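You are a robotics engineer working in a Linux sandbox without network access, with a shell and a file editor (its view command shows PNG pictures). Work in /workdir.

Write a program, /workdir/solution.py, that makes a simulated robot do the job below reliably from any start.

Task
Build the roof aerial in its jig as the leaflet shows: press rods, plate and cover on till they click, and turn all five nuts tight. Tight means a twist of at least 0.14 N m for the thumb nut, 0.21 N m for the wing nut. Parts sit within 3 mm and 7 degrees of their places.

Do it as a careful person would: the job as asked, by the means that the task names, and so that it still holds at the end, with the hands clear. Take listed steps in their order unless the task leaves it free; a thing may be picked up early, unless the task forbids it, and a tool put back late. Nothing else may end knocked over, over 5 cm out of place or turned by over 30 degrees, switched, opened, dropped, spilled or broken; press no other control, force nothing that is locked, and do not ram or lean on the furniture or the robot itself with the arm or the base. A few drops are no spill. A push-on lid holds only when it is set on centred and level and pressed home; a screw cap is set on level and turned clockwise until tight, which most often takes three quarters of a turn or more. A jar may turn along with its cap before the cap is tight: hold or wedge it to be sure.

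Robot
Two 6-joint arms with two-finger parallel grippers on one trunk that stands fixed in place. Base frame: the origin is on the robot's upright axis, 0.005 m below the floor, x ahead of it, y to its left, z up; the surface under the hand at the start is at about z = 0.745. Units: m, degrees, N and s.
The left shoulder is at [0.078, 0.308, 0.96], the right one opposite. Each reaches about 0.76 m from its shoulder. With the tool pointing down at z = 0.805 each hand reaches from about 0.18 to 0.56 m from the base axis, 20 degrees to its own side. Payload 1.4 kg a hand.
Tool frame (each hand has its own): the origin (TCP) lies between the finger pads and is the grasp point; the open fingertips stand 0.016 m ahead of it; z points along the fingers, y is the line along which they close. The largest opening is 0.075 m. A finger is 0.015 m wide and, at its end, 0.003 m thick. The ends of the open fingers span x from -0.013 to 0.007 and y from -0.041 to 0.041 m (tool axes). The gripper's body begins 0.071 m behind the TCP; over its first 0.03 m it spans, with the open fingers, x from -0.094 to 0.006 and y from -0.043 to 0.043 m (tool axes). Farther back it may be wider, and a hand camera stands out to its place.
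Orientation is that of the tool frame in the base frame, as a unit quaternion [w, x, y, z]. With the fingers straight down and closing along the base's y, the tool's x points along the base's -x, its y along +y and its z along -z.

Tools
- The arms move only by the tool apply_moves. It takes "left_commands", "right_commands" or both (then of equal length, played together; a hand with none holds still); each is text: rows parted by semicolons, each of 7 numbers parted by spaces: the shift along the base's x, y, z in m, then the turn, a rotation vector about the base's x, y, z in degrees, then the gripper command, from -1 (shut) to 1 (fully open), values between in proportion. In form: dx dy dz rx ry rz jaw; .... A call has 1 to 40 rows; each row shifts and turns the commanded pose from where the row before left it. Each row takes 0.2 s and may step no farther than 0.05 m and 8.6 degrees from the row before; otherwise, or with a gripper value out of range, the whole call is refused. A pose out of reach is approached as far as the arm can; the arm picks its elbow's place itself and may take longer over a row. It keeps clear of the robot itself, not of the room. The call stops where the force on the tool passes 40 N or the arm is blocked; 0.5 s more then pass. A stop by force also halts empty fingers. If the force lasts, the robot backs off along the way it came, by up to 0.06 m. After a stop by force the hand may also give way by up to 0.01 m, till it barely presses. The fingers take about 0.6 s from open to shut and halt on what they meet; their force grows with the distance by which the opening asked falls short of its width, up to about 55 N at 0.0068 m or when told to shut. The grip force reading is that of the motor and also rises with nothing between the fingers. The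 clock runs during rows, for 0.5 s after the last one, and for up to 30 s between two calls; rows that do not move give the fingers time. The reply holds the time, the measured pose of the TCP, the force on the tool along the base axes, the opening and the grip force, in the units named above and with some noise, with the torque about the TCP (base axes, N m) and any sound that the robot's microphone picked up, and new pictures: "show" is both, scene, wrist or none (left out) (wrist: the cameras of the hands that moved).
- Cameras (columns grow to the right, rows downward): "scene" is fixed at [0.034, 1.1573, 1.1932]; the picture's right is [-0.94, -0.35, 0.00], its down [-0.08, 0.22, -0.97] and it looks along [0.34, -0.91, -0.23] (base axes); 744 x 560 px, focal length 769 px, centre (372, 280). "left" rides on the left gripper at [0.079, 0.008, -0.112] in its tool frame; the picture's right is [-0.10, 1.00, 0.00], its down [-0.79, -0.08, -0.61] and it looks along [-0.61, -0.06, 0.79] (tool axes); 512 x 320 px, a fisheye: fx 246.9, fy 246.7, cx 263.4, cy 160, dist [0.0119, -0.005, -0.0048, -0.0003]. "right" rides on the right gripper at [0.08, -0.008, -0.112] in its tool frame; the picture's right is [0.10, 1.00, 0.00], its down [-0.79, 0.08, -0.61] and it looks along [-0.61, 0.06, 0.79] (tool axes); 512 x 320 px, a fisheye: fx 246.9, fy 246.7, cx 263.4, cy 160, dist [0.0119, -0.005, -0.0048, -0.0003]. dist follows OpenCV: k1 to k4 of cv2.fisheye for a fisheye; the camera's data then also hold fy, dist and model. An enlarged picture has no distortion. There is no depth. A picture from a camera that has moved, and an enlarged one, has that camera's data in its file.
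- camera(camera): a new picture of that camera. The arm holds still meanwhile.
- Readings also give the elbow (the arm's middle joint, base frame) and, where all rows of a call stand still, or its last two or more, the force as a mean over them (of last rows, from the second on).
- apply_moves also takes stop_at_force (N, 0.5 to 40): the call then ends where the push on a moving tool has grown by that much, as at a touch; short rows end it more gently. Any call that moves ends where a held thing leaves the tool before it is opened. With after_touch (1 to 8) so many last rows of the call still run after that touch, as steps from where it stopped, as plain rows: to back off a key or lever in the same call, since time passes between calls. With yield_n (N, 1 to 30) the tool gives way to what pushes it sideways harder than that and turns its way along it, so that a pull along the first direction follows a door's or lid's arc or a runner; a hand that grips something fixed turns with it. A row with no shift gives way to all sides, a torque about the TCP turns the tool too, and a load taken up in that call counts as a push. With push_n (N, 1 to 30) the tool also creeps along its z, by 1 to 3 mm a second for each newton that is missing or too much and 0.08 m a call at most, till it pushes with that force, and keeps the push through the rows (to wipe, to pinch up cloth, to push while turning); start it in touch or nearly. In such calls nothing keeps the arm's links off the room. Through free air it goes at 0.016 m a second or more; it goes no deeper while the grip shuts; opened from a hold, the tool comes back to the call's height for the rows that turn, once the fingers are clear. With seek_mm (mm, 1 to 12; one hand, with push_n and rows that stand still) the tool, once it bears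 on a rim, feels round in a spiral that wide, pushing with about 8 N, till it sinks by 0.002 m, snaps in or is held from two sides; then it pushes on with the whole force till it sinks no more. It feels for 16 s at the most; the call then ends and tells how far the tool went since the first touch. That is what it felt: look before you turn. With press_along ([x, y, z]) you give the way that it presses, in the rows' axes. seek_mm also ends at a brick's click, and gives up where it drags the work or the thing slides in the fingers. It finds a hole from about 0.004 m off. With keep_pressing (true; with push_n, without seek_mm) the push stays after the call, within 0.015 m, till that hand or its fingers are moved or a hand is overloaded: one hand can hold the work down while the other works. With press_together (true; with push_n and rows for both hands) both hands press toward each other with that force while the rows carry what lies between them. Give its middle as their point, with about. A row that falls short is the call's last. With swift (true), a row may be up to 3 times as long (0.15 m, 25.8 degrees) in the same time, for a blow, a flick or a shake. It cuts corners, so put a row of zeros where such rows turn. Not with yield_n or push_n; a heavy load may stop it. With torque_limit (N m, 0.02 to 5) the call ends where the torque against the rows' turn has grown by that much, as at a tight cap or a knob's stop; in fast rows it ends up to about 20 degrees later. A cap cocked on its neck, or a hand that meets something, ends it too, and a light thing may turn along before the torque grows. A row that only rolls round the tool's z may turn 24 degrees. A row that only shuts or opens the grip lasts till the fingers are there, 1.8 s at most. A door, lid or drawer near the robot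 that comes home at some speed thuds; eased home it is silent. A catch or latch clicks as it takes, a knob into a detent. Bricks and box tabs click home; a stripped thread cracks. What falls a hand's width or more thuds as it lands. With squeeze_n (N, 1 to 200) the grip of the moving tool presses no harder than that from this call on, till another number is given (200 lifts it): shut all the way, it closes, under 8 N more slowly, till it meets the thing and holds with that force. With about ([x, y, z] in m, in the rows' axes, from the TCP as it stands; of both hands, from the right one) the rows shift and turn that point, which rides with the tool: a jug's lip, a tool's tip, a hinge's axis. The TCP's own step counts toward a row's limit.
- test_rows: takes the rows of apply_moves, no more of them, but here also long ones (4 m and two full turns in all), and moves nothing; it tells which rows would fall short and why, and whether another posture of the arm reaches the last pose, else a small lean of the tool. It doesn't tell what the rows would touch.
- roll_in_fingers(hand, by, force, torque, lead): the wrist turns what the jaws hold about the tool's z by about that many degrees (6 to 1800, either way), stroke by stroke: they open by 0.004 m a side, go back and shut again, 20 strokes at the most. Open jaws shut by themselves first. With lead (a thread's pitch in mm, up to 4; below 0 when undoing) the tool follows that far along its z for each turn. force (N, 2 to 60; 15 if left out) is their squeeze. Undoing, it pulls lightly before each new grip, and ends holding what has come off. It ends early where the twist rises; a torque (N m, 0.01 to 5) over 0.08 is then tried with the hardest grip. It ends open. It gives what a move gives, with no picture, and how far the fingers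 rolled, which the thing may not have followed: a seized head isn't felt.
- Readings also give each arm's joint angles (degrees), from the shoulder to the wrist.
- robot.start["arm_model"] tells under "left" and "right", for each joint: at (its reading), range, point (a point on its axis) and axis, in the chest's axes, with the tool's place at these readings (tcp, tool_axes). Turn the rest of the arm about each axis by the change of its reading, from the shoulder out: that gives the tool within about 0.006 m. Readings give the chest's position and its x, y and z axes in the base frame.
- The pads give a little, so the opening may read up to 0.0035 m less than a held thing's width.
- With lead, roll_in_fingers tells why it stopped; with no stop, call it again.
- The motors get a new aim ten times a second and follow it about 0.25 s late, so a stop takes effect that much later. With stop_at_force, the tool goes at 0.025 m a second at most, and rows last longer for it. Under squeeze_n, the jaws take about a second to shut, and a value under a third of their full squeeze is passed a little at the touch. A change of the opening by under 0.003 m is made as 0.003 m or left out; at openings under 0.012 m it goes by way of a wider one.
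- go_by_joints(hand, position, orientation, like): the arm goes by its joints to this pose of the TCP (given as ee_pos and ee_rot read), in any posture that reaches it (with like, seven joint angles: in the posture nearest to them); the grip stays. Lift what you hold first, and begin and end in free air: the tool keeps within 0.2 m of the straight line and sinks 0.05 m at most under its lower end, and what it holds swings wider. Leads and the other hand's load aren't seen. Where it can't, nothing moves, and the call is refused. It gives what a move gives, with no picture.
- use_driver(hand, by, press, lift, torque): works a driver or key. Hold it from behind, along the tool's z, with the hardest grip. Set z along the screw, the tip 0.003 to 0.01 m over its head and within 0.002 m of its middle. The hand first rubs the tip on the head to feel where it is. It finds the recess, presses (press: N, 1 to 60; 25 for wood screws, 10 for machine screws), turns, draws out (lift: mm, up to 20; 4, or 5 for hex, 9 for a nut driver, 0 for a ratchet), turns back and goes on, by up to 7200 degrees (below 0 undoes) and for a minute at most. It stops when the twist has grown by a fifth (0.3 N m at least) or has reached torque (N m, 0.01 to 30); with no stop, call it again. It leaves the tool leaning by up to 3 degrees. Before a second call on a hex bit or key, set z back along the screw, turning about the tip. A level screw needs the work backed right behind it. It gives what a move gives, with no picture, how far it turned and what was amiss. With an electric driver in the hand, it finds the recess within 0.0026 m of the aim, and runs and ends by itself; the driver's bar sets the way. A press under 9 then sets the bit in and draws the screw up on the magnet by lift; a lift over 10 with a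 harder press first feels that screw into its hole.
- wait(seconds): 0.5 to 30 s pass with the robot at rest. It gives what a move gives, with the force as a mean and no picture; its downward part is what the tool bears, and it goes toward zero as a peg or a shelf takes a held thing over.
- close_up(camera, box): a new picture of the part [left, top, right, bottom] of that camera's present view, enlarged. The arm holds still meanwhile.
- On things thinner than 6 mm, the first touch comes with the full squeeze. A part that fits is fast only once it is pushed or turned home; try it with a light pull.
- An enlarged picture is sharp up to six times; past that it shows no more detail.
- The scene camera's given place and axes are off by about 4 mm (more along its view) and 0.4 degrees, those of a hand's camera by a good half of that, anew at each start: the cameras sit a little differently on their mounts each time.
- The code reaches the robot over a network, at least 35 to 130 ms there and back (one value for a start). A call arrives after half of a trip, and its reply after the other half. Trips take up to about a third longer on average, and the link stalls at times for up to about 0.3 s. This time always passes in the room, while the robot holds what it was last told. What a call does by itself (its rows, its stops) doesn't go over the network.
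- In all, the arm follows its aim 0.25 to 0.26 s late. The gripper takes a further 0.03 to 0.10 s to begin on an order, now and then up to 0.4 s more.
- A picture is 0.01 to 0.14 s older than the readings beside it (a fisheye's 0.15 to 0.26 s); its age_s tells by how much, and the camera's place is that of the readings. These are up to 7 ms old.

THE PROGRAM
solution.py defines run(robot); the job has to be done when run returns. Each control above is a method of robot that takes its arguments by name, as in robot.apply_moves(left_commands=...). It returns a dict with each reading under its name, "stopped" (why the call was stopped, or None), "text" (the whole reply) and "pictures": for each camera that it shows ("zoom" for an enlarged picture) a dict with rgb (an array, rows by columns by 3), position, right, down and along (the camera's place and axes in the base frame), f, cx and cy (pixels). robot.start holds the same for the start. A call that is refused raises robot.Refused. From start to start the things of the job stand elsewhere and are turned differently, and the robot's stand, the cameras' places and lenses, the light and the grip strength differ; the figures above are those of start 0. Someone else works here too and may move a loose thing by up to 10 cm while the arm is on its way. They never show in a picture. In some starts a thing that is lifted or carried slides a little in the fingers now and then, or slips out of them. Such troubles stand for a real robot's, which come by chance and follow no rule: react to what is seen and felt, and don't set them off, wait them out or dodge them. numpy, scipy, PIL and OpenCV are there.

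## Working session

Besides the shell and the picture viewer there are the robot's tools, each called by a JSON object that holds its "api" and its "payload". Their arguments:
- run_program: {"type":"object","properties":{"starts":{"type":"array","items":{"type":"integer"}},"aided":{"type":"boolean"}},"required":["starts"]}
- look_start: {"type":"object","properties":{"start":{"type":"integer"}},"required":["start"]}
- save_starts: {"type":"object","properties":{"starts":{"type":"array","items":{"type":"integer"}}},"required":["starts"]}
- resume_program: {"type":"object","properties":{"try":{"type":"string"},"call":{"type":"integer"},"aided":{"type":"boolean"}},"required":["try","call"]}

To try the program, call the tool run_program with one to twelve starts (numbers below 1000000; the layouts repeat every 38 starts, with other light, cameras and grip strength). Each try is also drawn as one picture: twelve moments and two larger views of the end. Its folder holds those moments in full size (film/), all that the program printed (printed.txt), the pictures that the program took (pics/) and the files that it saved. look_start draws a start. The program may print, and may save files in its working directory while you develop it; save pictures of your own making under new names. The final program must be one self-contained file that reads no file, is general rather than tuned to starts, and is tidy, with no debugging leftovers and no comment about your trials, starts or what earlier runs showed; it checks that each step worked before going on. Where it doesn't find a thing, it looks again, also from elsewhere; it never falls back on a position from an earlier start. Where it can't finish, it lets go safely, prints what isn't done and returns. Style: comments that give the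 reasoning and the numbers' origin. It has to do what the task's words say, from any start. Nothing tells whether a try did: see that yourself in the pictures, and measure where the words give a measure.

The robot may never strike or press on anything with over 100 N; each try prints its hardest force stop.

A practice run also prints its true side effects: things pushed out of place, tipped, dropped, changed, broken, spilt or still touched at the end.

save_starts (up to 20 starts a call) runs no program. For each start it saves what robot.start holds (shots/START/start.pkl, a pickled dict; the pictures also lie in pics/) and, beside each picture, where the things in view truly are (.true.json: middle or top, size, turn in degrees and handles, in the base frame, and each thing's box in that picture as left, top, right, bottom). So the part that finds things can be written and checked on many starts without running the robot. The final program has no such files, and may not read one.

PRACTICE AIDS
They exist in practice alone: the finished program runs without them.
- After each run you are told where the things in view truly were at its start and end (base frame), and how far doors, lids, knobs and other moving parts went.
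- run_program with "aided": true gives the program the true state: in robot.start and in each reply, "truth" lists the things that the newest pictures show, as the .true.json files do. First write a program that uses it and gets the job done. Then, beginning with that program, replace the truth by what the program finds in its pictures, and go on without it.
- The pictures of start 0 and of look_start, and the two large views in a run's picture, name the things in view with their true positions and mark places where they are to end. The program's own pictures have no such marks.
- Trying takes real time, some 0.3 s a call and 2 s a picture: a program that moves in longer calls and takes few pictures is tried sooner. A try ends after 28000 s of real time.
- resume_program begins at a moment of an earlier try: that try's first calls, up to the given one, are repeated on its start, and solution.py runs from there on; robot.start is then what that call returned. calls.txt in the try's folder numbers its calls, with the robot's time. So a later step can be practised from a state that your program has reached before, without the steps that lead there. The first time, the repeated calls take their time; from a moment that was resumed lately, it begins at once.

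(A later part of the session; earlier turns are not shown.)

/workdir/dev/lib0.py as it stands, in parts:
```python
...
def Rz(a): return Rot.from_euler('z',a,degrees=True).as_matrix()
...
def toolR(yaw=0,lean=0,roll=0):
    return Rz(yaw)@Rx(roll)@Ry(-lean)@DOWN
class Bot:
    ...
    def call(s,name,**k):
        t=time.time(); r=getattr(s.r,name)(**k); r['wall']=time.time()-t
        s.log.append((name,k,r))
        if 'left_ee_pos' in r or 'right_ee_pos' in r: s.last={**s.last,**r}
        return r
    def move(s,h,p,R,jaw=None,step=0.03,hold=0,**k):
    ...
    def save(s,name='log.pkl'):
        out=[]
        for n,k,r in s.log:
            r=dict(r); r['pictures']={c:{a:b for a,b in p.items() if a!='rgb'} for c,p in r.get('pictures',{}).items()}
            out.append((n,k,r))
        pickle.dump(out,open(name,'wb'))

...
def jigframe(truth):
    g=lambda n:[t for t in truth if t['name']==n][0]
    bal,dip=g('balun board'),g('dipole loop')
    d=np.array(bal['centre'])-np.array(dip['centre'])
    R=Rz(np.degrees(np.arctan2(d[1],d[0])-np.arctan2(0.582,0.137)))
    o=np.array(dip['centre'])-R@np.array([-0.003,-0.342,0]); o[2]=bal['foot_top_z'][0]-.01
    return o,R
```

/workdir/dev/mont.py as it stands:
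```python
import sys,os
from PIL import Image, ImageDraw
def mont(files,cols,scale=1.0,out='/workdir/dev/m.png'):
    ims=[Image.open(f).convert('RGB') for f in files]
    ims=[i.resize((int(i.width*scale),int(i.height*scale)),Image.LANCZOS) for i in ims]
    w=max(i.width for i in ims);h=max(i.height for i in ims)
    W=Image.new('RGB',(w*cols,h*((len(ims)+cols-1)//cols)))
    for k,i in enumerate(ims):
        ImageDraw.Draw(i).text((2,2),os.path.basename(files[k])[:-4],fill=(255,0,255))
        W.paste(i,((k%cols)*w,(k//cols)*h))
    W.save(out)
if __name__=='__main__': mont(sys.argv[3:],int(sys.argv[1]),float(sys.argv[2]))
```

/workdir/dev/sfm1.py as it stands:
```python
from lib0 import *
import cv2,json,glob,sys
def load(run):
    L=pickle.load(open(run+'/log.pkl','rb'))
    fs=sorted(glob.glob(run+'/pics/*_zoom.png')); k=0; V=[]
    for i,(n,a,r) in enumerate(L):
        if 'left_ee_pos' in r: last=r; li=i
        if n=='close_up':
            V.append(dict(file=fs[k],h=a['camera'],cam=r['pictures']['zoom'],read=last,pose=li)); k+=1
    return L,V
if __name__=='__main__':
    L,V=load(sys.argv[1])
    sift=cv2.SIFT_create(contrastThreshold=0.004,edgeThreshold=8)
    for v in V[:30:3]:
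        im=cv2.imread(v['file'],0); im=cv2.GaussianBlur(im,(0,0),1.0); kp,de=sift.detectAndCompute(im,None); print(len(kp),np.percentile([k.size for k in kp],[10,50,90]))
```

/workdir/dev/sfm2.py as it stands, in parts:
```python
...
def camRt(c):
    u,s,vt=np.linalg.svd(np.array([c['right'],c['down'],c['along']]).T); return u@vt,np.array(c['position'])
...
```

View /workdir/dev/a.png

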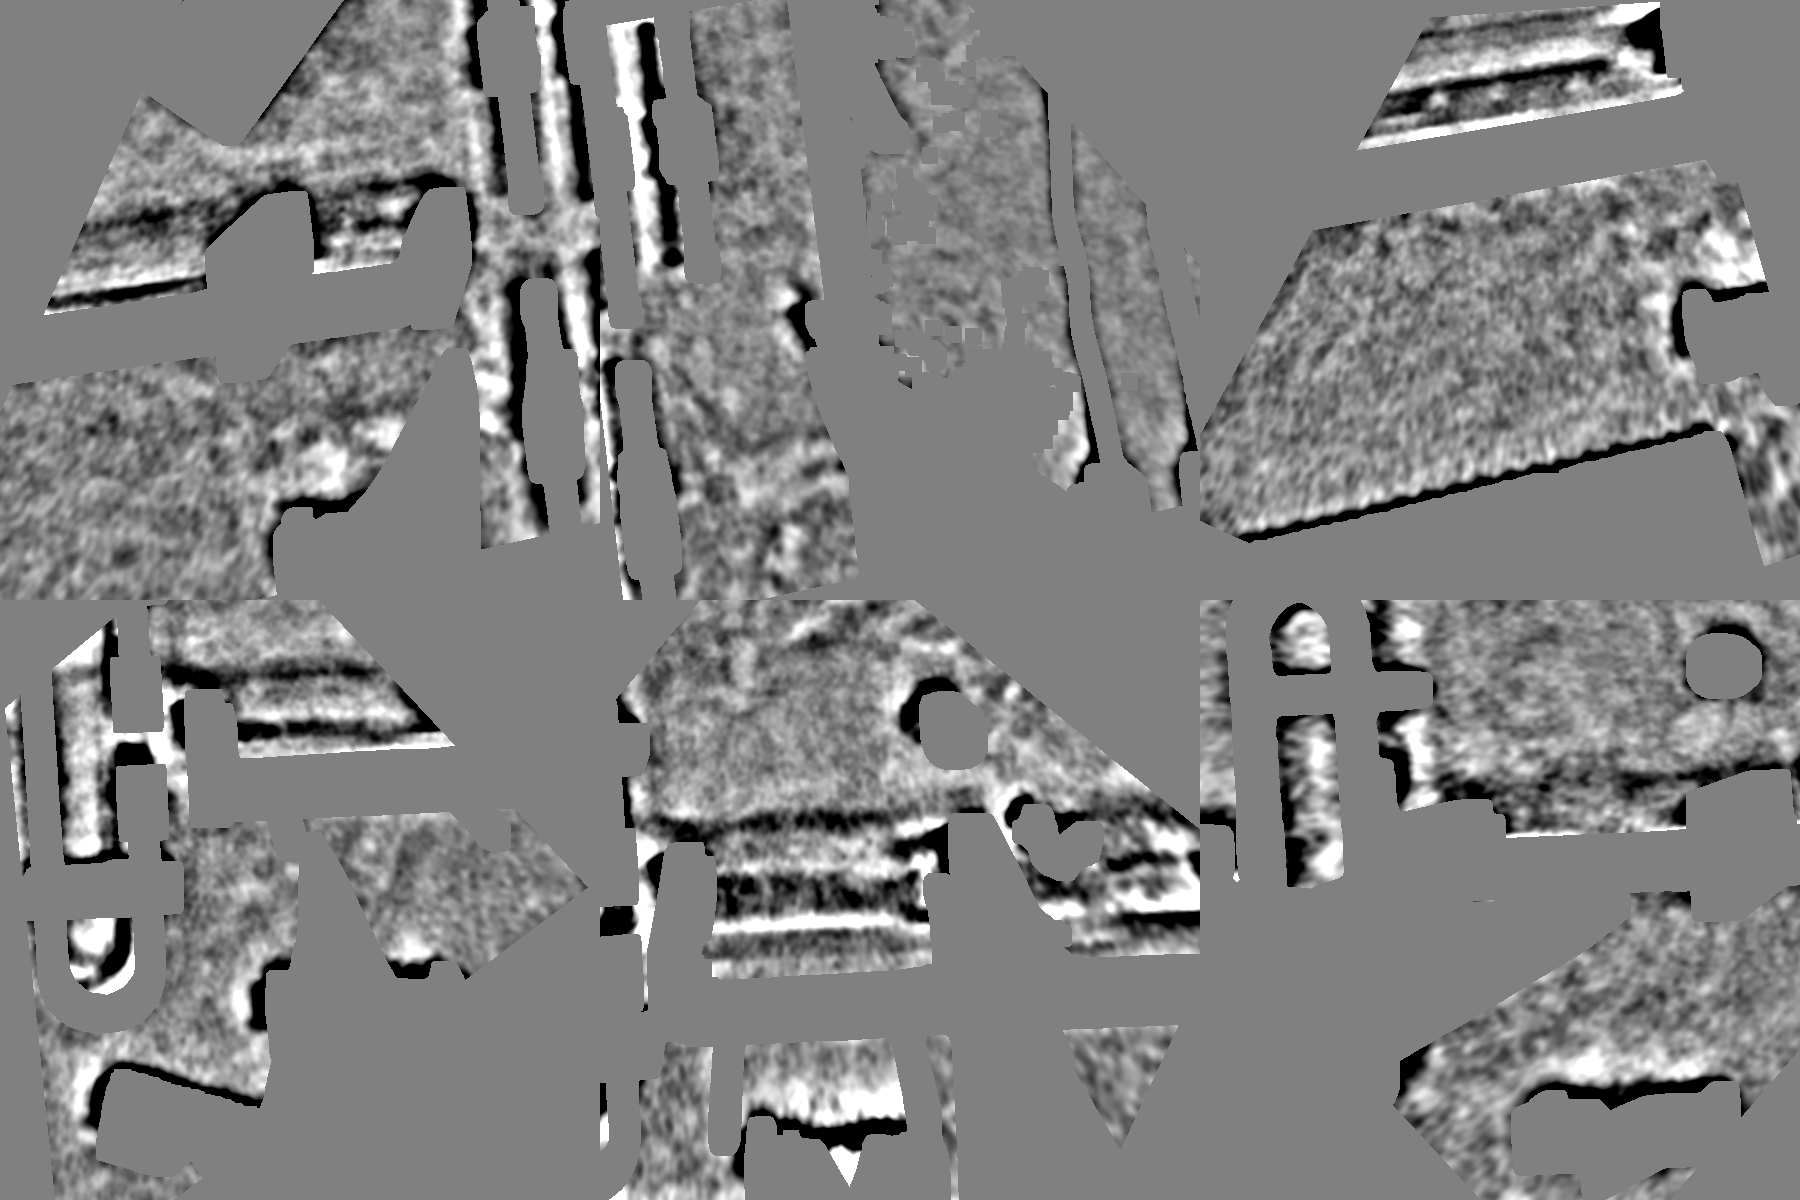

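```bash
cd /workdir && cat > solution.py <<'EOF'
import sys; sys.path.insert(0,'/workdir/dev')
from lib0 import *
def run(robot):
    sys.stdout=open('out.txt','w',buffering=1)
    b=Bot(robot); o,RJ=jigframe(robot.start['truth'])
    c=robot.start['pictures']['scene']
    if c['position'][1]>0:
        b.move('left',[0.22,0.1,1.02],toolR(-40,0)); b.move('right',[0.22,-0.45,1.02],toolR(-40,0))
    else:
        b.move('left',[0.22,0.45,1.02],toolR(40,0)); b.move('right',[0.22,-0.1,1.02],toolR(40,0))
    def sz(P,w,name):
        d=np.array(P)-c['position']; z=d@c['along']; u=c['cx']+c['f']*(d@c['right'])/z; v=c['cy']+c['f']*(d@c['down'])/z
        s=max(w*c['f']/z,110)
        try:
            r=b.call('close_up',camera='scene',box=[int(u-s/2),int(v-s*.375),int(u+s/2),int(v+s*.375)]); print(name,len(b.log)-1); return r['truth']
        except Exception as e: print(e); return []
    T={(t['name'],tuple(t['centre'])):t for t in robot.start['truth']}
    for y in(.26,.15,.04,-.05,-.14,-.26):
        for t in sz(o+RJ@[0,y,.03],.13,'boom'): T[(t['name'],tuple(t.get('centre',[])))]=t
    for t in sz(o+RJ@[-.1,-.15,.0],.25,'area'): T[(t['name'],tuple(t.get('centre',[])))]=t
    for t in T.values():
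        print(t,(RJ.T@(t.get('centre',t.get('top'))-o)*1000).round(1))
        if 'rod' not in t['name'] and max(t['size'])<.3: sz(t['centre'],max(t['size'])*1.1,t['name'])
    b.save()
EOF
```

```text
(no output)
```

{"api": "run_program", "payload": {"starts": [4,5], "aided": true}}

```text
start 4: the program ran to its end; ended at 7 s after 18 calls; force stops 0; side effects: none; picture: runs/005_start4/film.png
truly, at the start (base frame, m): dipole loop middle [0.341, -0.454, 0.762], turned -94.0 degrees; balun board middle [0.516, 0.117, 0.763], turned -4.0 degrees; reflector grid middle [0.335, -0.533, 0.804], turned 86.0 degrees; nylon washer middle [0.274, -0.262, 0.758], turned -94.0 degrees; mast saddle middle [0.43, -0.333, 0.753], turned -94.0 degrees; mast strap middle [0.491, -0.338, 0.765], turned -94.0 degrees; short director rod middle [0.309, 0.308, 0.759], turned -94.0 degrees; short director rod middle [0.474, 0.22, 0.759], turned -94.0 degrees; medium director rod middle [0.304, 0.232, 0.759], turned -94.0 degrees; medium director rod middle [0.476, 0.258, 0.759], turned -94.0 degrees; medium director rod middle [0.312, 0.346, 0.759], turned -94.0 degrees; long director rod middle [0.307, 0.27, 0.759], turned -94.0 degrees; long director rod middle [0.534, 0.336, 0.754], turned 64.0 degrees; terminal plate middle [0.22, 0.117, 0.763], turned -22.0 degrees; thumb nut middle [0.385, -0.149, 0.754], turned 85.0 degrees; thumb nut middle [0.429, -0.085, 0.754], turned -169.0 degrees
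truly, at the end (base frame, m): dipole loop middle [0.341, -0.454, 0.762], turned -94.0 degrees; balun board middle [0.516, 0.117, 0.763], turned -4.0 degrees; reflector grid middle [0.335, -0.533, 0.804], turned 86.0 degrees; nylon washer middle [0.274, -0.262, 0.758], turned -94.0 degrees; mast saddle middle [0.43, -0.333, 0.753], turned -94.0 degrees; mast strap middle [0.491, -0.338, 0.765], turned -94.0 degrees; short director rod middle [0.309, 0.308, 0.759], turned -94.0 degrees; short director rod middle [0.474, 0.22, 0.759], turned -94.0 degrees; medium director rod middle [0.304, 0.232, 0.759], turned -94.0 degrees; medium director rod middle [0.476, 0.258, 0.759], turned -94.0 degrees; medium director rod middle [0.312, 0.346, 0.759], turned -94.0 degrees; long director rod middle [0.307, 0.27, 0.759], turned -94.0 degrees; long director rod middle [0.534, 0.336, 0.754], turned 64.0 degrees; terminal plate middle [0.22, 0.117, 0.763], turned -22.0 degrees; thumb nut middle [0.385, -0.149, 0.754], turned 85.0 degrees; thumb nut middle [0.429, -0.085, 0.754], turned -169.0 degrees

start 5: the program ran to its end; ended at 6 s after 18 calls; force stops 0; side effects: none; picture: runs/005_start5/film.png
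truly, at the start (base frame, m): dipole loop middle [0.355, -0.446, 0.762], turned -95.0 degrees; balun board middle [0.542, 0.122, 0.763], turned -5.0 degrees; reflector grid middle [0.348, -0.525, 0.804], turned 85.0 degrees; nylon washer middle [0.292, -0.252, 0.758], turned -95.0 degrees; mast saddle middle [0.446, -0.327, 0.753], turned -95.0 degrees; mast strap middle [0.508, -0.332, 0.765], turned -95.0 degrees; short director rod middle [0.338, 0.317, 0.759], turned -95.0 degrees; short director rod middle [0.501, 0.226, 0.759], turned -95.0 degrees; medium director rod middle [0.332, 0.241, 0.759], turned -95.0 degrees; medium director rod middle [0.504, 0.263, 0.759], turned -95.0 degrees; medium director rod middle [0.342, 0.355, 0.759], turned -95.0 degrees; long director rod middle [0.335, 0.279, 0.759], turned -95.0 degrees; long director rod middle [0.62, 0.191, 0.754], turned -29.0 degrees; terminal plate middle [0.297, 0.17, 0.763], turned -145.0 degrees; thumb nut middle [0.447, -0.121, 0.754], turned -59.0 degrees; thumb nut middle [0.533, 0.029, 0.754], turned -148.0 degrees
truly, at the end (base frame, m): dipole loop middle [0.355, -0.446, 0.762], turned -95.0 degrees; balun board middle [0.542, 0.122, 0.763], turned -5.0 degrees; reflector grid middle [0.348, -0.525, 0.804], turned 85.0 degrees; nylon washer middle [0.292, -0.252, 0.758], turned -95.0 degrees; mast saddle middle [0.446, -0.327, 0.753], turned -95.0 degrees; mast strap middle [0.508, -0.332, 0.765], turned -95.0 degrees; short director rod middle [0.338, 0.317, 0.759], turned -95.0 degrees; short director rod middle [0.501, 0.226, 0.759], turned -95.0 degrees; medium director rod middle [0.332, 0.241, 0.759], turned -95.0 degrees; medium director rod middle [0.504, 0.263, 0.759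], turned -95.0 degrees; medium director rod middle [0.342, 0.355, 0.759], turned -95.0 degrees; long director rod middle [0.335, 0.279, 0.759], turned -95.0 degrees; long director rod middle [0.62, 0.191, 0.754], turned -29.0 degrees; terminal plate middle [0.297, 0.17, 0.763], turned -145.0 degrees; thumb nut middle [0.447, -0.121, 0.754], turned -59.0 degrees; thumb nut middle [0.533, 0.029, 0.754], turned -148.0 degrees
```

```bash
cd /workdir && grep -v -E "rod'" runs/005_start5/out.txt | cut -c1-220; grep -E "^[a-z]|wing" runs/005_start4/out.txt | cut -c1-220;  python3 dev/mont.py 3 0.85 $(ls runs/005_start4/pics/*zoom.png | tail -n +4| head -9)
```

```text
1 left t 1.8 wall 1.1 err [ 4.2 -2.4 -0.6] [-0.2 -0.4  0.8] F [0.9, -1.6, 1.2] [0.0, 0.01, 0.03] gap 0.0749 0.0 None
2 right t 4.2 wall 1.4 err [ 0.3  2.2 -1.3] [-0.  -0.1 -0.2] F [0.1, 1.4, -0.5] [-0.03, 0.0, -0.03] gap 0.0749 0.1 None
boom 3
boom 4
boom 5
boom 6
boom 7
boom 8
area 9
{'name': 'dipole loop', 'centre': [0.355, -0.446, 0.762], 'size': [0.06, 0.262, 0.011], 'yaw': -95.0, 'tilt': 0, 'foot_top_z': [0.756, 0.768]} [  -3. -342.   16.]
dipole loop 10
{'name': 'balun board', 'centre': [0.542, 0.122, 0.763], 'size': [0.024, 0.062, 0.014], 'yaw': -5.0, 'tilt': 0, 'foot_top_z': [0.756, 0.77]} [134.  240.1  17. ]
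balun board 11
{'name': 'reflector grid', 'centre': [0.348, -0.525, 0.804], 'size': [0.07, 0.27, 0.112], 'yaw': 85.0, 'tilt': 0, 'foot_top_z': [0.748, 0.86]} [  -3.1 -421.3   58. ]
reflector grid 12
{'name': 'nylon washer', 'centre': [0.292, -0.252, 0.758], 'size': [0.023, 0.022, 0.004], 'yaw': -95.0, 'tilt': 0, 'foot_top_z': [0.756, 0.76]} [ -82.6 -154.2   12. ]
nylon washer 13
{'name': 'mast saddle', 'centre': [0.446, -0.327, 0.753], 'size': [0.092, 0.024, 0.014], 'yaw': -95.0, 'tilt': 0, 'foot_top_z': [0.746, 0.76]} [  77.3 -215.6    7. ]
mast saddle 14
{'name': 'mast strap', 'centre': [0.508, -0.332, 0.765], 'size': [0.092, 0.024, 0.018], 'yaw': -95.0, 'tilt': 0, 'foot_top_z': [0.756, 0.773]} [ 139.5 -215.2   19. ]
mast strap 15
{'name': 'terminal plate', 'centre': [0.297, 0.17, 0.763], 'size': [0.05, 0.092, 0.034], 'yaw': -145.0, 'tilt': 0, 'foot_top_z': [0.746, 0.78]} [-114.2  266.6   17. ]
terminal plate 16
{'name': 'thumb nut', 'centre': [0.447, -0.121, 0.754], 'size': [0.022, 0.021, 0.016], 'yaw': -59.0, 'tilt': 0, 'foot_top_z': [0.746, 0.762]} [ 60.5 -10.2   8. ]
thumb nut 17
{'name': 'thumb nut', 'centre': [0.533, 0.029, 0.754], 'size': [0.022, 0.021, 0.016], 'yaw': -148.0, 'tilt': 0, 'foot_top_z': [0.746, 0.762]} [133.1 146.7   8. ]
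thumb nut 18
boom 3
boom 4
boom 5
boom 6
boom 7
boom 8
area 9
dipole loop 10
balun board 11
reflector grid 12
nylon washer 13
mast saddle 14
mast strap 15
terminal plate 16
thumb nut 17
thumb nut 18
```

View /workdir/dev/m.png

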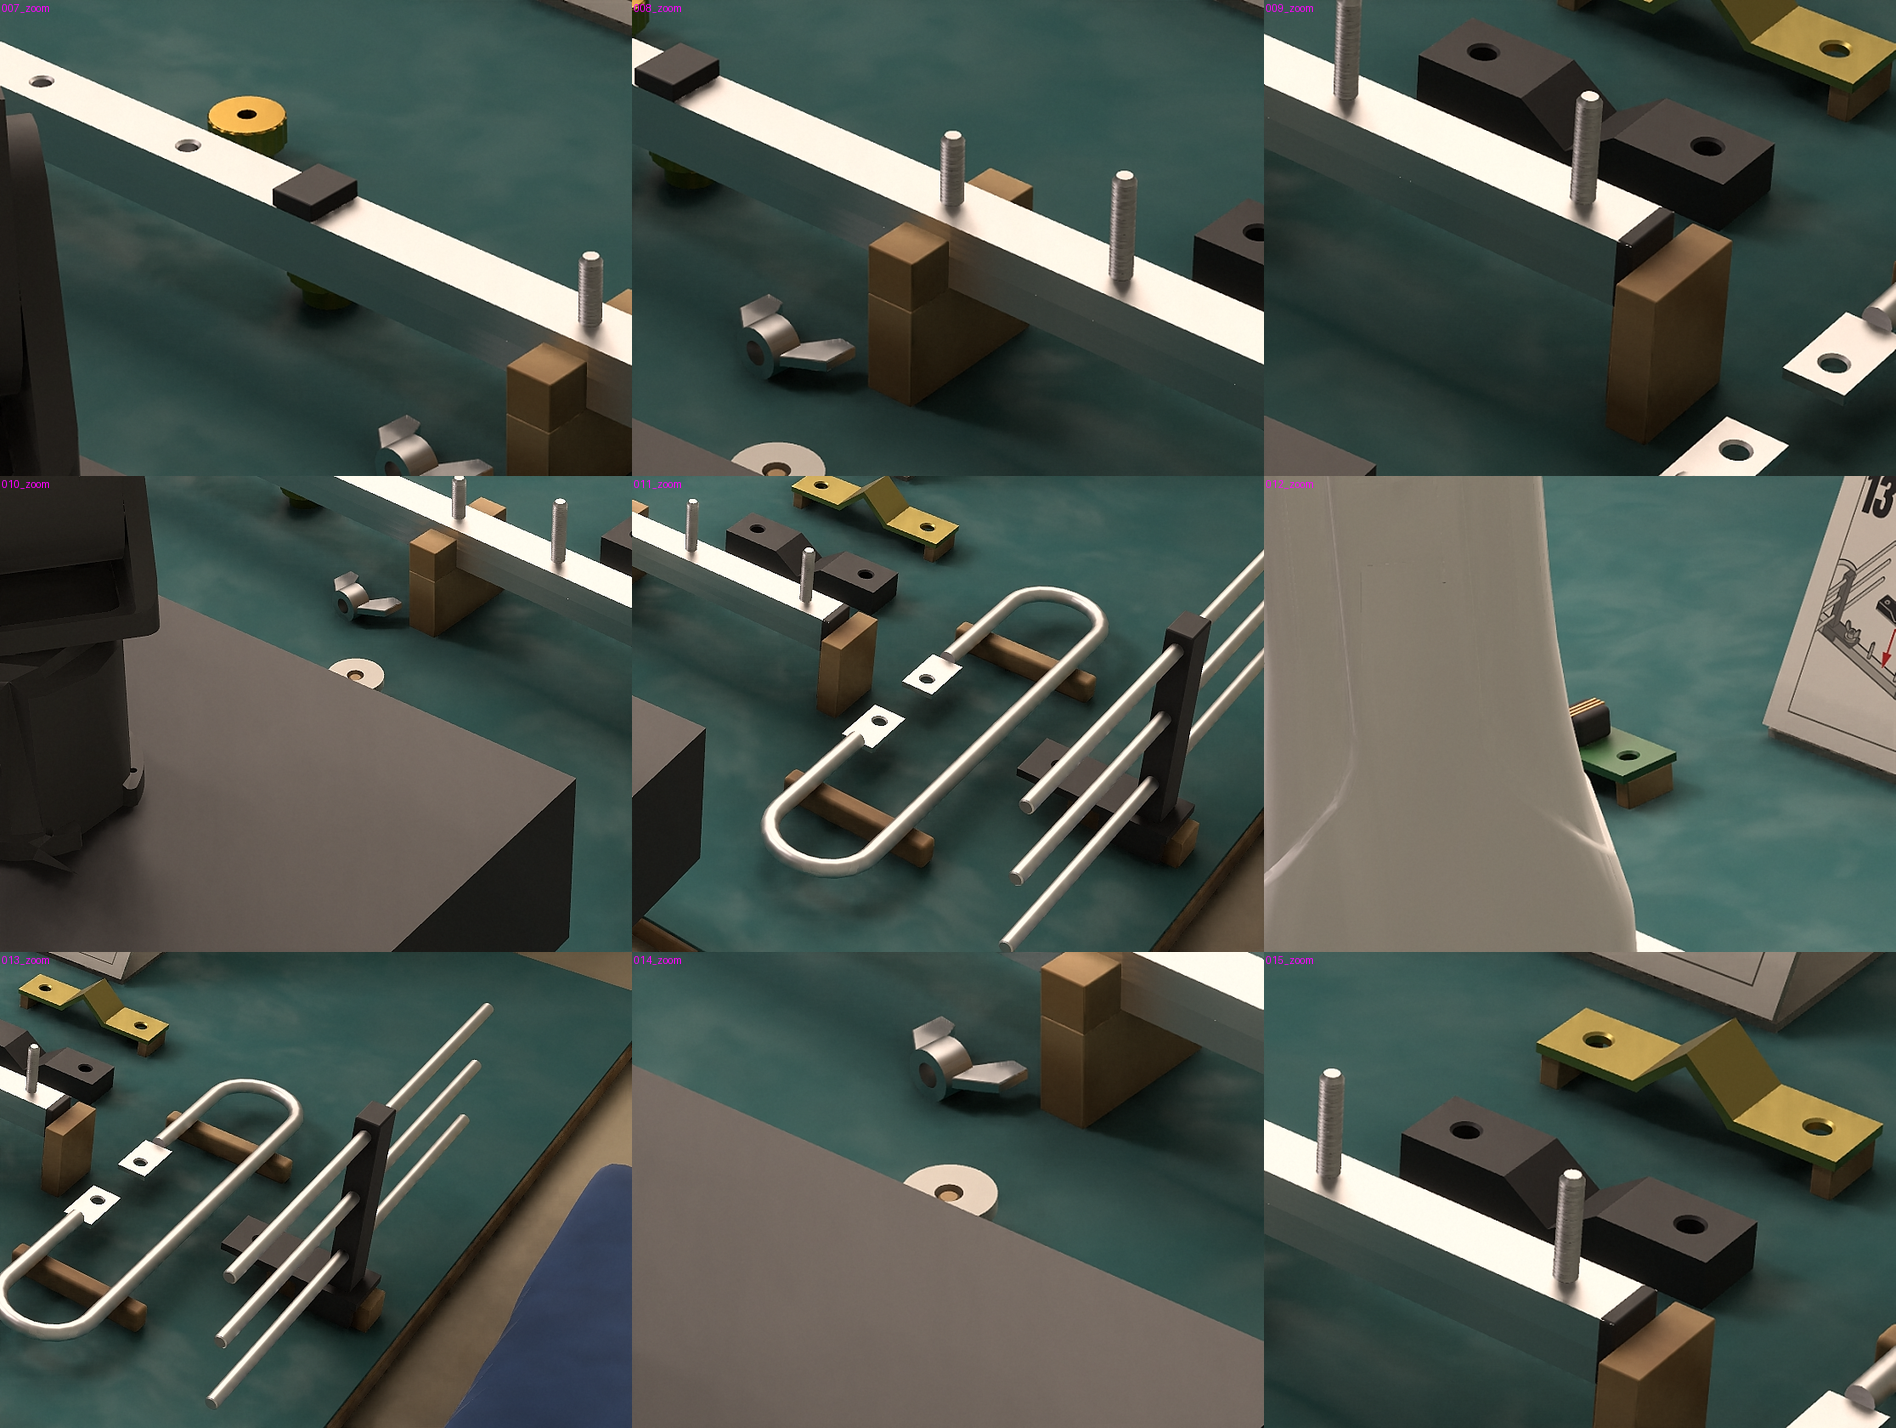

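```bash
cd /workdir/dev && cat > meas.py <<'EOF'
from sfm2 import *
def ray(v,u,w):
    R,t=camRt(v['cam']); c=v['cam']; return t,R@[(u-c['cx'])/c['f'],(w-c['cy'])/c['f'],1]
def onz(v,u,w,z,o,RJ):
    t,d=ray(v,u,w); return RJ.T@(t+d*(o[2]+z/1000-t[2])/d[2]-o)*1000
def height(v,u,w,xy,o,RJ):
    t,d=ray(v,u,w); t=RJ.T@(t-o)*1000; d=RJ.T@d; s=((xy[:2]-t[:2])@d[:2])/(d[:2]@d[:2]); return t+s*d
if __name__=='__main__':
    L,V=load('../runs/005_start4'); o,RJ=jigframe(L[0][2]['truth']); V=V[3:]
    def px(u,w): return V[int(w//476)*3+int(u//632)],(u%632)/.85,(w%476)/.85
    Z=lambda u,w,z:onz(*px(u,w),z,o,RJ)
    H=lambda u,w,xy:height(*px(u,w),xy,o,RJ)
    print('washer',Z(949,1192,14),'saddle holes',Z(1466,1130,14),Z(1690,1225,14),'corners',Z(1402,1134,14),Z(1456,1097,14),Z(1757,1222,14),Z(1705,1262,14),'notch',Z(1560,1138,14),Z(1644,1176,14))
    print('strap',Z(1598,1040,13),Z(1818,1127,13),Z(1537,1042,13),Z(1587,1008,13),Z(1884,1125,13),Z(1835,1162,13),Z(1635,1081,13),Z(1724,1118,13),Z(1688,1052,28),Z(1737,1018,28))
    a=Z(912,404,0);print('cradle',a,Z(869,387,0),H(912,309,a),H(912,262,a),Z(1025,330,0))
    a=Z(1645,444,0);print('stop',a,Z(1606,424,0),Z(1719,381,0),H(1656,301,a))
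    for z in (45,):
        print('boom end',Z(1617,243,z),Z(1660,207,z),Z(1674,213,z),Z(1631,249,z))
        for (u,w,u2,w2) in[(1583,197,1589,97),(1121,272,1125,176),(952,199,953,135)]:
            a=Z(u,w,z); print('stud',a,H(u2,w2,a))
        print('holes',Z(41,81,z),Z(188,146,z)); a=Z(313,222,z); print('pad',a,Z(273,203,z),Z(357,194,z),H(313,207,a))
    print('dip holes',Z(927,679,13),Z(879,721,13),'tab',Z(1784,367,13),Z(1841,394,13),Z(1845,312,13),Z(1832,363,13),Z(1735,450,13),Z(1727,417,13),Z(1789,446,13))
    print('dip rod',Z(947,657,17),Z(862,740,17),Z(1010,608,17),Z(1085,655,17),Z(880,848,17),Z(1075,597,17),Z(800,862,17))
    print('rests',Z(1090,700,0),Z(955,640,3),Z(925,868,0),Z(790,775,10))
    print('refl top',Z(1165,629,114),Z(1184,613,114),Z(1211,622,114),Z(1193,638,114))
EOF
python3 meas.py; cd ..;  python3 dev/mont.py 3 0.8 $(ls runs/005_start5/pics/*zoom.png | sed -n '1p;2p;3p;7p;9p;10p;11p;14p;16p')
```

```text
washer [ -84.77 -156.36   14.  ] saddle holes [  74.13 -181.77   14.  ] [  73.89 -249.02   14.  ] corners [  61.86 -170.45   14.  ] [  85.72 -170.52   14.  ] [  85.82 -260.85   14.  ] [  62.34 -260.52   14.  ] notch [  86.63 -202.2    14.  ] [  85.42 -228.25   14.  ]
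strap [ 135.66 -181.63   13.  ] [ 135.73 -248.73   13.  ] [ 124.17 -169.87   13.  ] [ 147.98 -170.02   13.  ] [ 147.66 -261.12   13.  ] [ 123.94 -260.62   13.  ] [ 124.29 -200.61   13.  ] [ 123.73 -228.07   13.  ] [ 123.81 -215.76   28.  ] [ 147.01 -216.19   28.  ]
cradle [ -27.48 -150.42    0.  ] [ -28.71 -137.72    0.  ] [ -27.7  -150.15   27.68] [ -27.81 -150.02   41.1 ] [  16.42 -151.29    0.  ]
stop [ -20.39 -293.08    0.  ] [ -19.95 -282.31    0.  ] [  10.71 -293.16    0.  ] [ -20.59 -292.73   39.36]
boom end [ -14.48 -278.01   45.  ] [   3.89 -277.55   45.  ] [   3.92 -281.27   45.  ] [ -14.41 -281.67   45.  ]
stud [  -4.15 -262.04   45.  ] [  -4.35 -261.7    71.97]
stud [  -3.64 -194.27   45.  ] [  -3.67 -194.23   71.61]
stud [  -4.06 -143.15   45.  ] [  -4.11 -143.09   63.19]
holes [-5.05 47.79 45.  ] [-5.2  -7.81 45.  ]
pad [-13.17 -59.71  45.  ] [-12.69 -45.35  45.  ] [  4.88 -58.64  45.  ] [-13.12 -59.76  49.42]
dip holes [  17.91 -318.06   13.  ] [ -24.27 -317.9    13.  ] tab [   9.21 -310.07   13.  ] [   8.82 -325.08   13.  ] [  36.79 -309.69   13.  ] [  17.64 -317.56   13.  ] [ -24.17 -317.82   13.  ] [ -15.13 -310.15   13.  ] [ -15.18 -326.09   13.  ]
dip rod [  34.36 -318.8    17.  ] [ -45.65 -321.94   17.  ] [  90.78 -321.56   17.  ] [  78.66 -367.84   17.  ] [-101.56 -365.88   17.  ] [ 120.62 -341.45   17.  ] [-130.23 -345.49   17.  ]
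rests [  70.05 -377.17    0.  ] [  67.44 -305.75    3.  ] [ -82.32 -377.65    0.  ] [ -79.41 -306.7    10.  ]
refl top [ -16.8  -436.18  114.  ] [  -1.21 -437.17  114.  ] [  -0.17 -448.08  114.  ] [ -15.4  -447.27  114.  ]
```

View /workdir/dev/m.png

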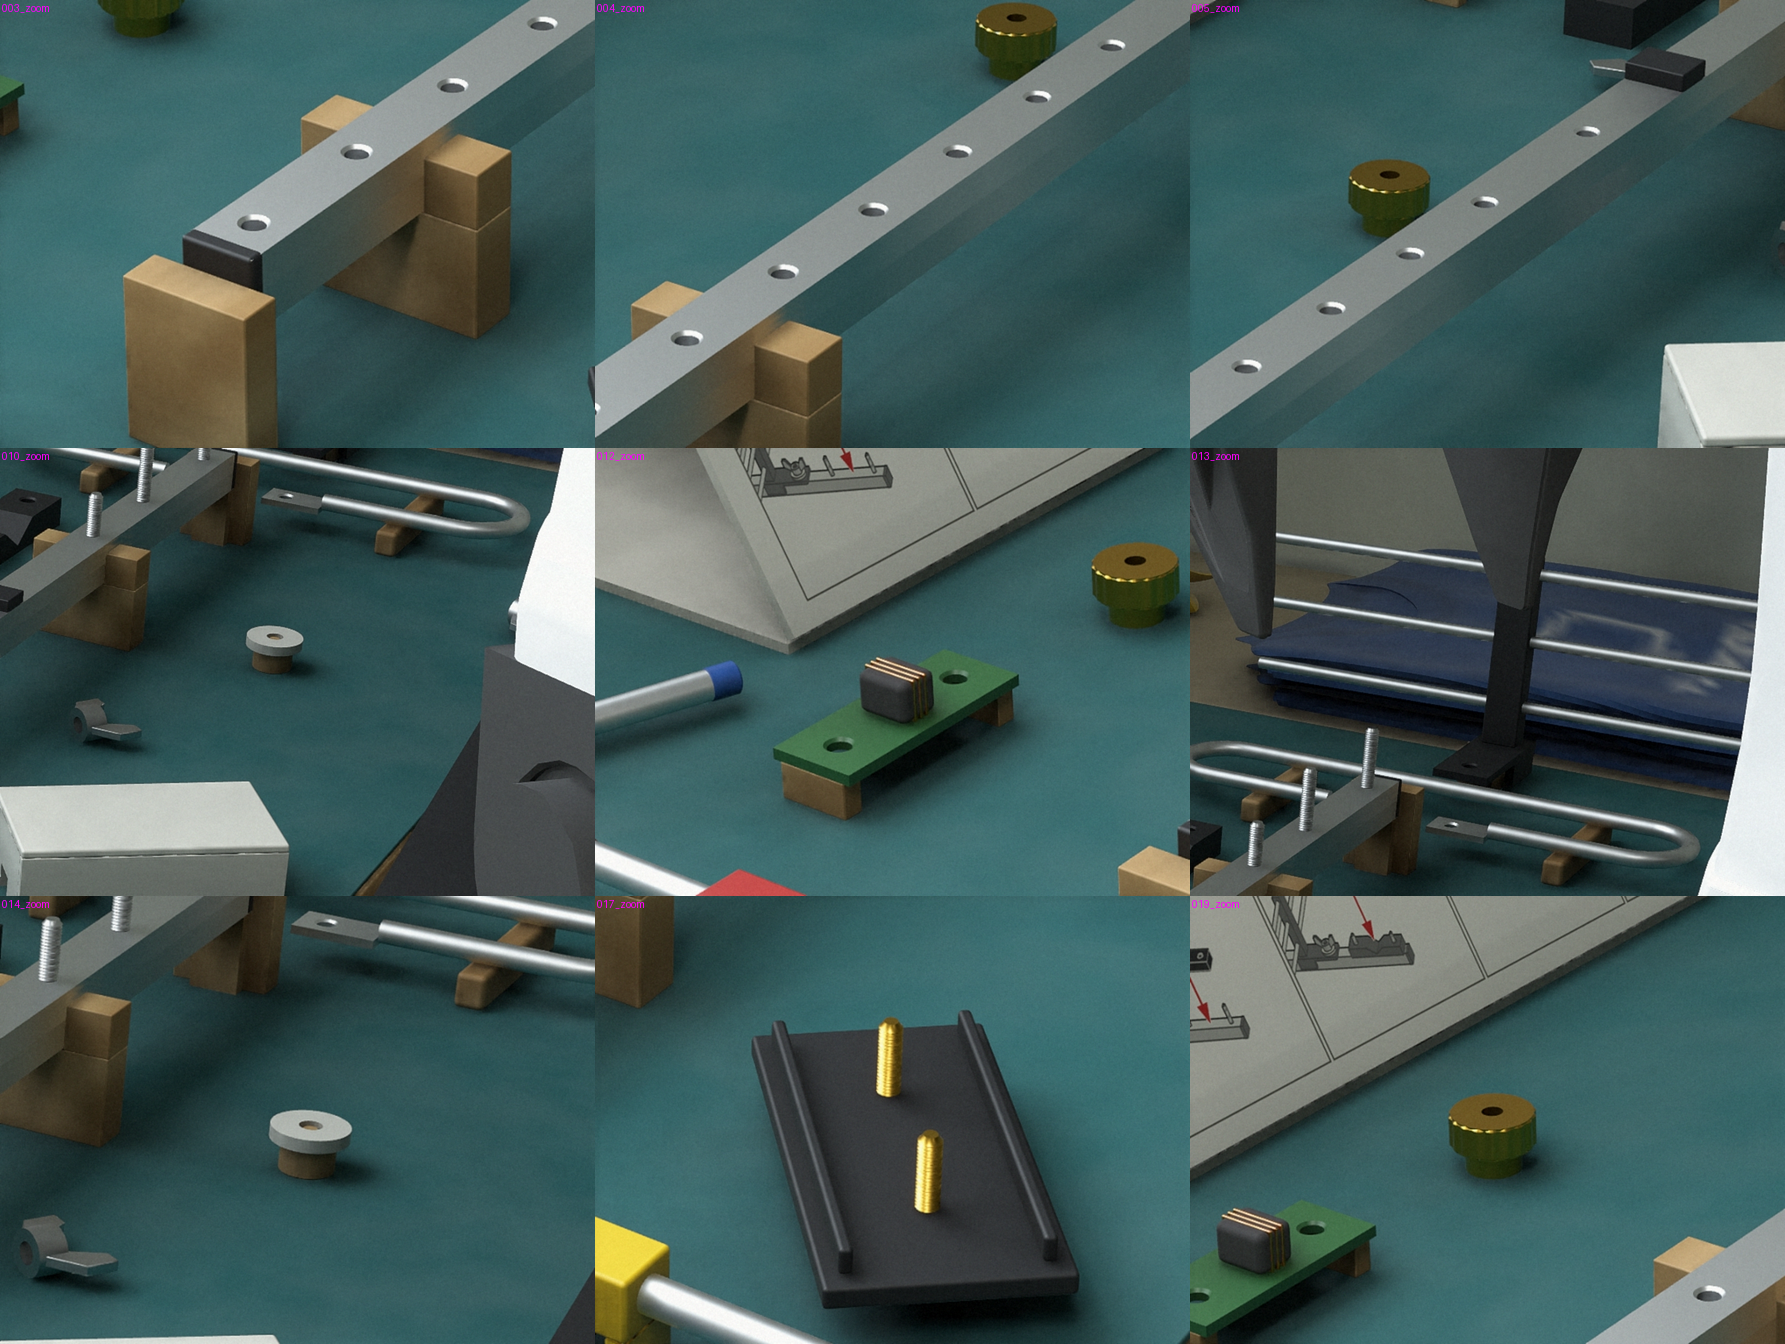

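```bash
cd /workdir/dev && sed -i 's/np.arctan2(0.582,0.137)/np.arctan2(0.582,0.135)/; s/\[-0.003,-0.342,0\]/[0,-0.342,0]/' lib0.py && cat > meas2.py <<'EOF'
from meas import *
L,V=load('../runs/005_start5'); o,RJ=jigframe(L[0][2]['truth']); V=[V[i-1] for i in(1,2,3,7,9,10,11,14,16)]
def px(u,w): return V[int(w//448)*3+int(u//595)],(u%595)/.8,(w%448)/.8
Z=lambda u,w,z:onz(*px(u,w),z,o,RJ)
H=lambda u,w,xy:height(*px(u,w),xy,o,RJ)
print('washer',Z(310,1125,14),'balun holes',Z(838,745,13),Z(954,678,13),Z(774,746,13),Z(849,775,13),Z(1019,677,13),Z(944,651,13)); a=Z(905,725,13);print('core',a,Z(861,708,13),Z(933,706,13),H(905,685,a))
a=Z(477,338,0); print('cradle',a,Z(509,312,0),H(478,229,a),H(478,172,a))
print('holes',[Z(u,w,45).round(1) for u,w in[(254,223),(357,152),(452,86),(542,23),(686,338),(782,272),(873,210),(957,151),(1037,97),(1111,45),(1246,368),(1330,308),(1409,253),(1484,202),(1587,131)]])
print('end',Z(183,234,45),Z(255,258,45),Z(264,252,45),'stop',Z(124,276,39),Z(245,319,39),Z(275,298,39),Z(155,256,39),Z(129,436,0))
print('pad',Z(1626,63,49),Z(1684,76,49),Z(1705,58,49))
c=Z(1492,1111,16);print('thumb',c,H(1449,1113,c),H(1536,1113,c),H(1465,1163,c),H(1523,1163,c),H(1449,1140,c),H(1481,1111,c))
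P=np.array([-114.2,266.6,0]);R=Rz(-140)
for z in (15,16,17):
    print('plate',z,[(R.T@(Z(u,w,z)-P)).round(1) for u,w in[(824,1290),(1078,1274),(752,1038),(982,1024),(889,1091),(928,1207)]]); a=Z(928,1207,z);print(H(929,1134,a)); a=Z(845,1273,z); print('rail',R.T@(a-P),H(845,1251,a),R.T@(Z(839,1273,z)-P),R.T@(Z(1051,1260,z)-P))
L,V=load('../runs/002_start0') if 0 else (None,None)
import json
def vv(n): return dict(cam=json.load(open('../runs/002_start0/pics/%03d_zoom.json'%n)))
o,RJ=jigframe(json.load(open('../shots/0/pics/000_scene.true.json'))['things'])
v=vv(8); Z=lambda u,w,z:onz(v,u,w,z,o,RJ); H=lambda u,w,xy:height(v,u,w,xy,o,RJ)
print('lying',[Z(u,w,16).round(1) for u,w in[(469,420),(481,423),(550,431),(562,434),(518,387),(605,400),(507,408),(565,416)]],Z(525,447,8),Z(540,440,8),Z(325,394,8),Z(352,397,8))
a=Z(389,381,0); print('blue',a,H(388,340,a),H(388,296,a),Z(308,367,0),Z(421,358,0),Z(375,379,0))
EOF
python3 meas2.py
```

```text
washer [ -85.48 -149.79   14.  ] balun holes [127.81 269.54  13.  ] [127.57 227.75  13.  ] [139.94 278.57  13.  ] [115.83 278.96  13.  ] [114.8  218.23  13.  ] [139.08 218.14  13.  ]
core [121.37 252.93  13.  ] [135.83 252.48  13.  ] [122.21 241.77  13.  ] [120.96 252.56  23.78]
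cradle [-30.22 235.26   0.  ] [-30.   221.75   0.  ] [-30.15 235.3   28.06] [-30.01 235.39  42.42]
holes [array([ -5.7, 285.1,  45. ]), array([ -5.7, 246.9,  45. ]), array([ -5.5, 209. ,  45. ]), array([ -5.1, 170.3,  45. ]), array([ -5.4, 246.9,  45. ]), array([ -5.3, 208.9,  45. ]), array([ -5.5, 170.6,  45. ]), array([ -5.1, 132.1,  45. ]), array([-5.3, 94.1, 45. ]), array([-5. , 55.7, 45. ]), array([ -5.7, 171.1,  45. ]), array([ -5.1, 132.2,  45. ]), array([-4.8, 93.8, 45. ]), array([-5. , 55.8, 45. ]), array([-4.8, -0.9, 45. ])]
end [  3.82 297.46  45.  ] [-14.65 296.83  45.  ] [-14.73 293.75  45.  ] stop [  9.72 310.36  39.  ] [-21.56 309.75  39.  ] [-21.68 299.45  39.  ] [  9.48 300.07  39.  ] [  9.07 311.23   0.  ]
pad [  4.68 -41.59  49.  ] [-12.87 -42.18  49.  ] [-11.71 -57.51  49.  ]
thumb [128.17 154.93  16.  ] [136.76 162.04  15.87] [119.2 147.9  15.1] [133.92 159.65   1.18] [122.14 150.16   0.65] [136.95 162.2    8.07] [130.38 156.73  16.1 ]
plate 15 [array([-23.9, -51.8,  15. ]), array([ 25.8, -51.1,  15. ]), array([-24.8,  39.1,  15. ]), array([25.3, 40.2, 15. ]), array([ 0.7, 16. , 15. ]), array([  1.1, -26.3,  15. ])]
[-131.48  286.31   32.09]
rail [-18.94 -46.75  15.  ] [-129.59  314.67   20.09] [-20.09 -46.65  15.  ] [ 21.56 -46.15  15.  ]
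plate 16 [array([-24.1, -53.2,  16. ]), array([ 25.4, -52.5,  16. ]), array([-25. ,  37.5,  16. ]), array([24.9, 38.6, 16. ]), array([ 0.4, 14.5, 16. ]), array([  0.8, -27.8,  16. ])]
[-132.17  287.61   33.05]
rail [-19.2  -48.14  16.  ] [-130.28  315.9    21.08] [-20.35 -48.03  16.  ] [ 21.2  -47.54  16.  ]
plate 17 [array([-24.4, -54.6,  17. ]), array([ 25. , -53.9,  17. ]), array([-25.3,  35.9,  17. ]), array([24.5, 37. , 17. ]), array([ 0.1, 12.9, 17. ]), array([  0.5, -29.2,  17. ])]
[-132.85  288.91   34.01]
rail [-19.47 -49.52  17.  ] [-130.97  317.13   22.07] [-20.62 -49.42  17.  ] [ 20.84 -48.92  17.  ]
lying [array([  6.4, 468.2,  16. ]), array([  2.4, 468.6,  16. ]), array([-17.1, 465.4,  16. ]), array([-21. , 465.7,  16. ]), array([  6.4, 444.4,  16. ]), array([-19.8, 442.1,  16. ]), array([  1.5, 457.4,  16. ]), array([-15.5, 455.5,  16. ])] [ -6.64 461.77   8.  ] [ -7.88 456.31   8.  ] [ 62.66 454.74   8.  ] [ 54.67 453.38   8.  ]
blue [ 62.63 424.7    0.  ] [ 62.42 424.55  12.42] [ 61.96 424.22  25.65] [ 89.48 425.88  -0.  ] [ 63.68 407.18   0.  ] [ 67.06 425.15   0.  ]
```

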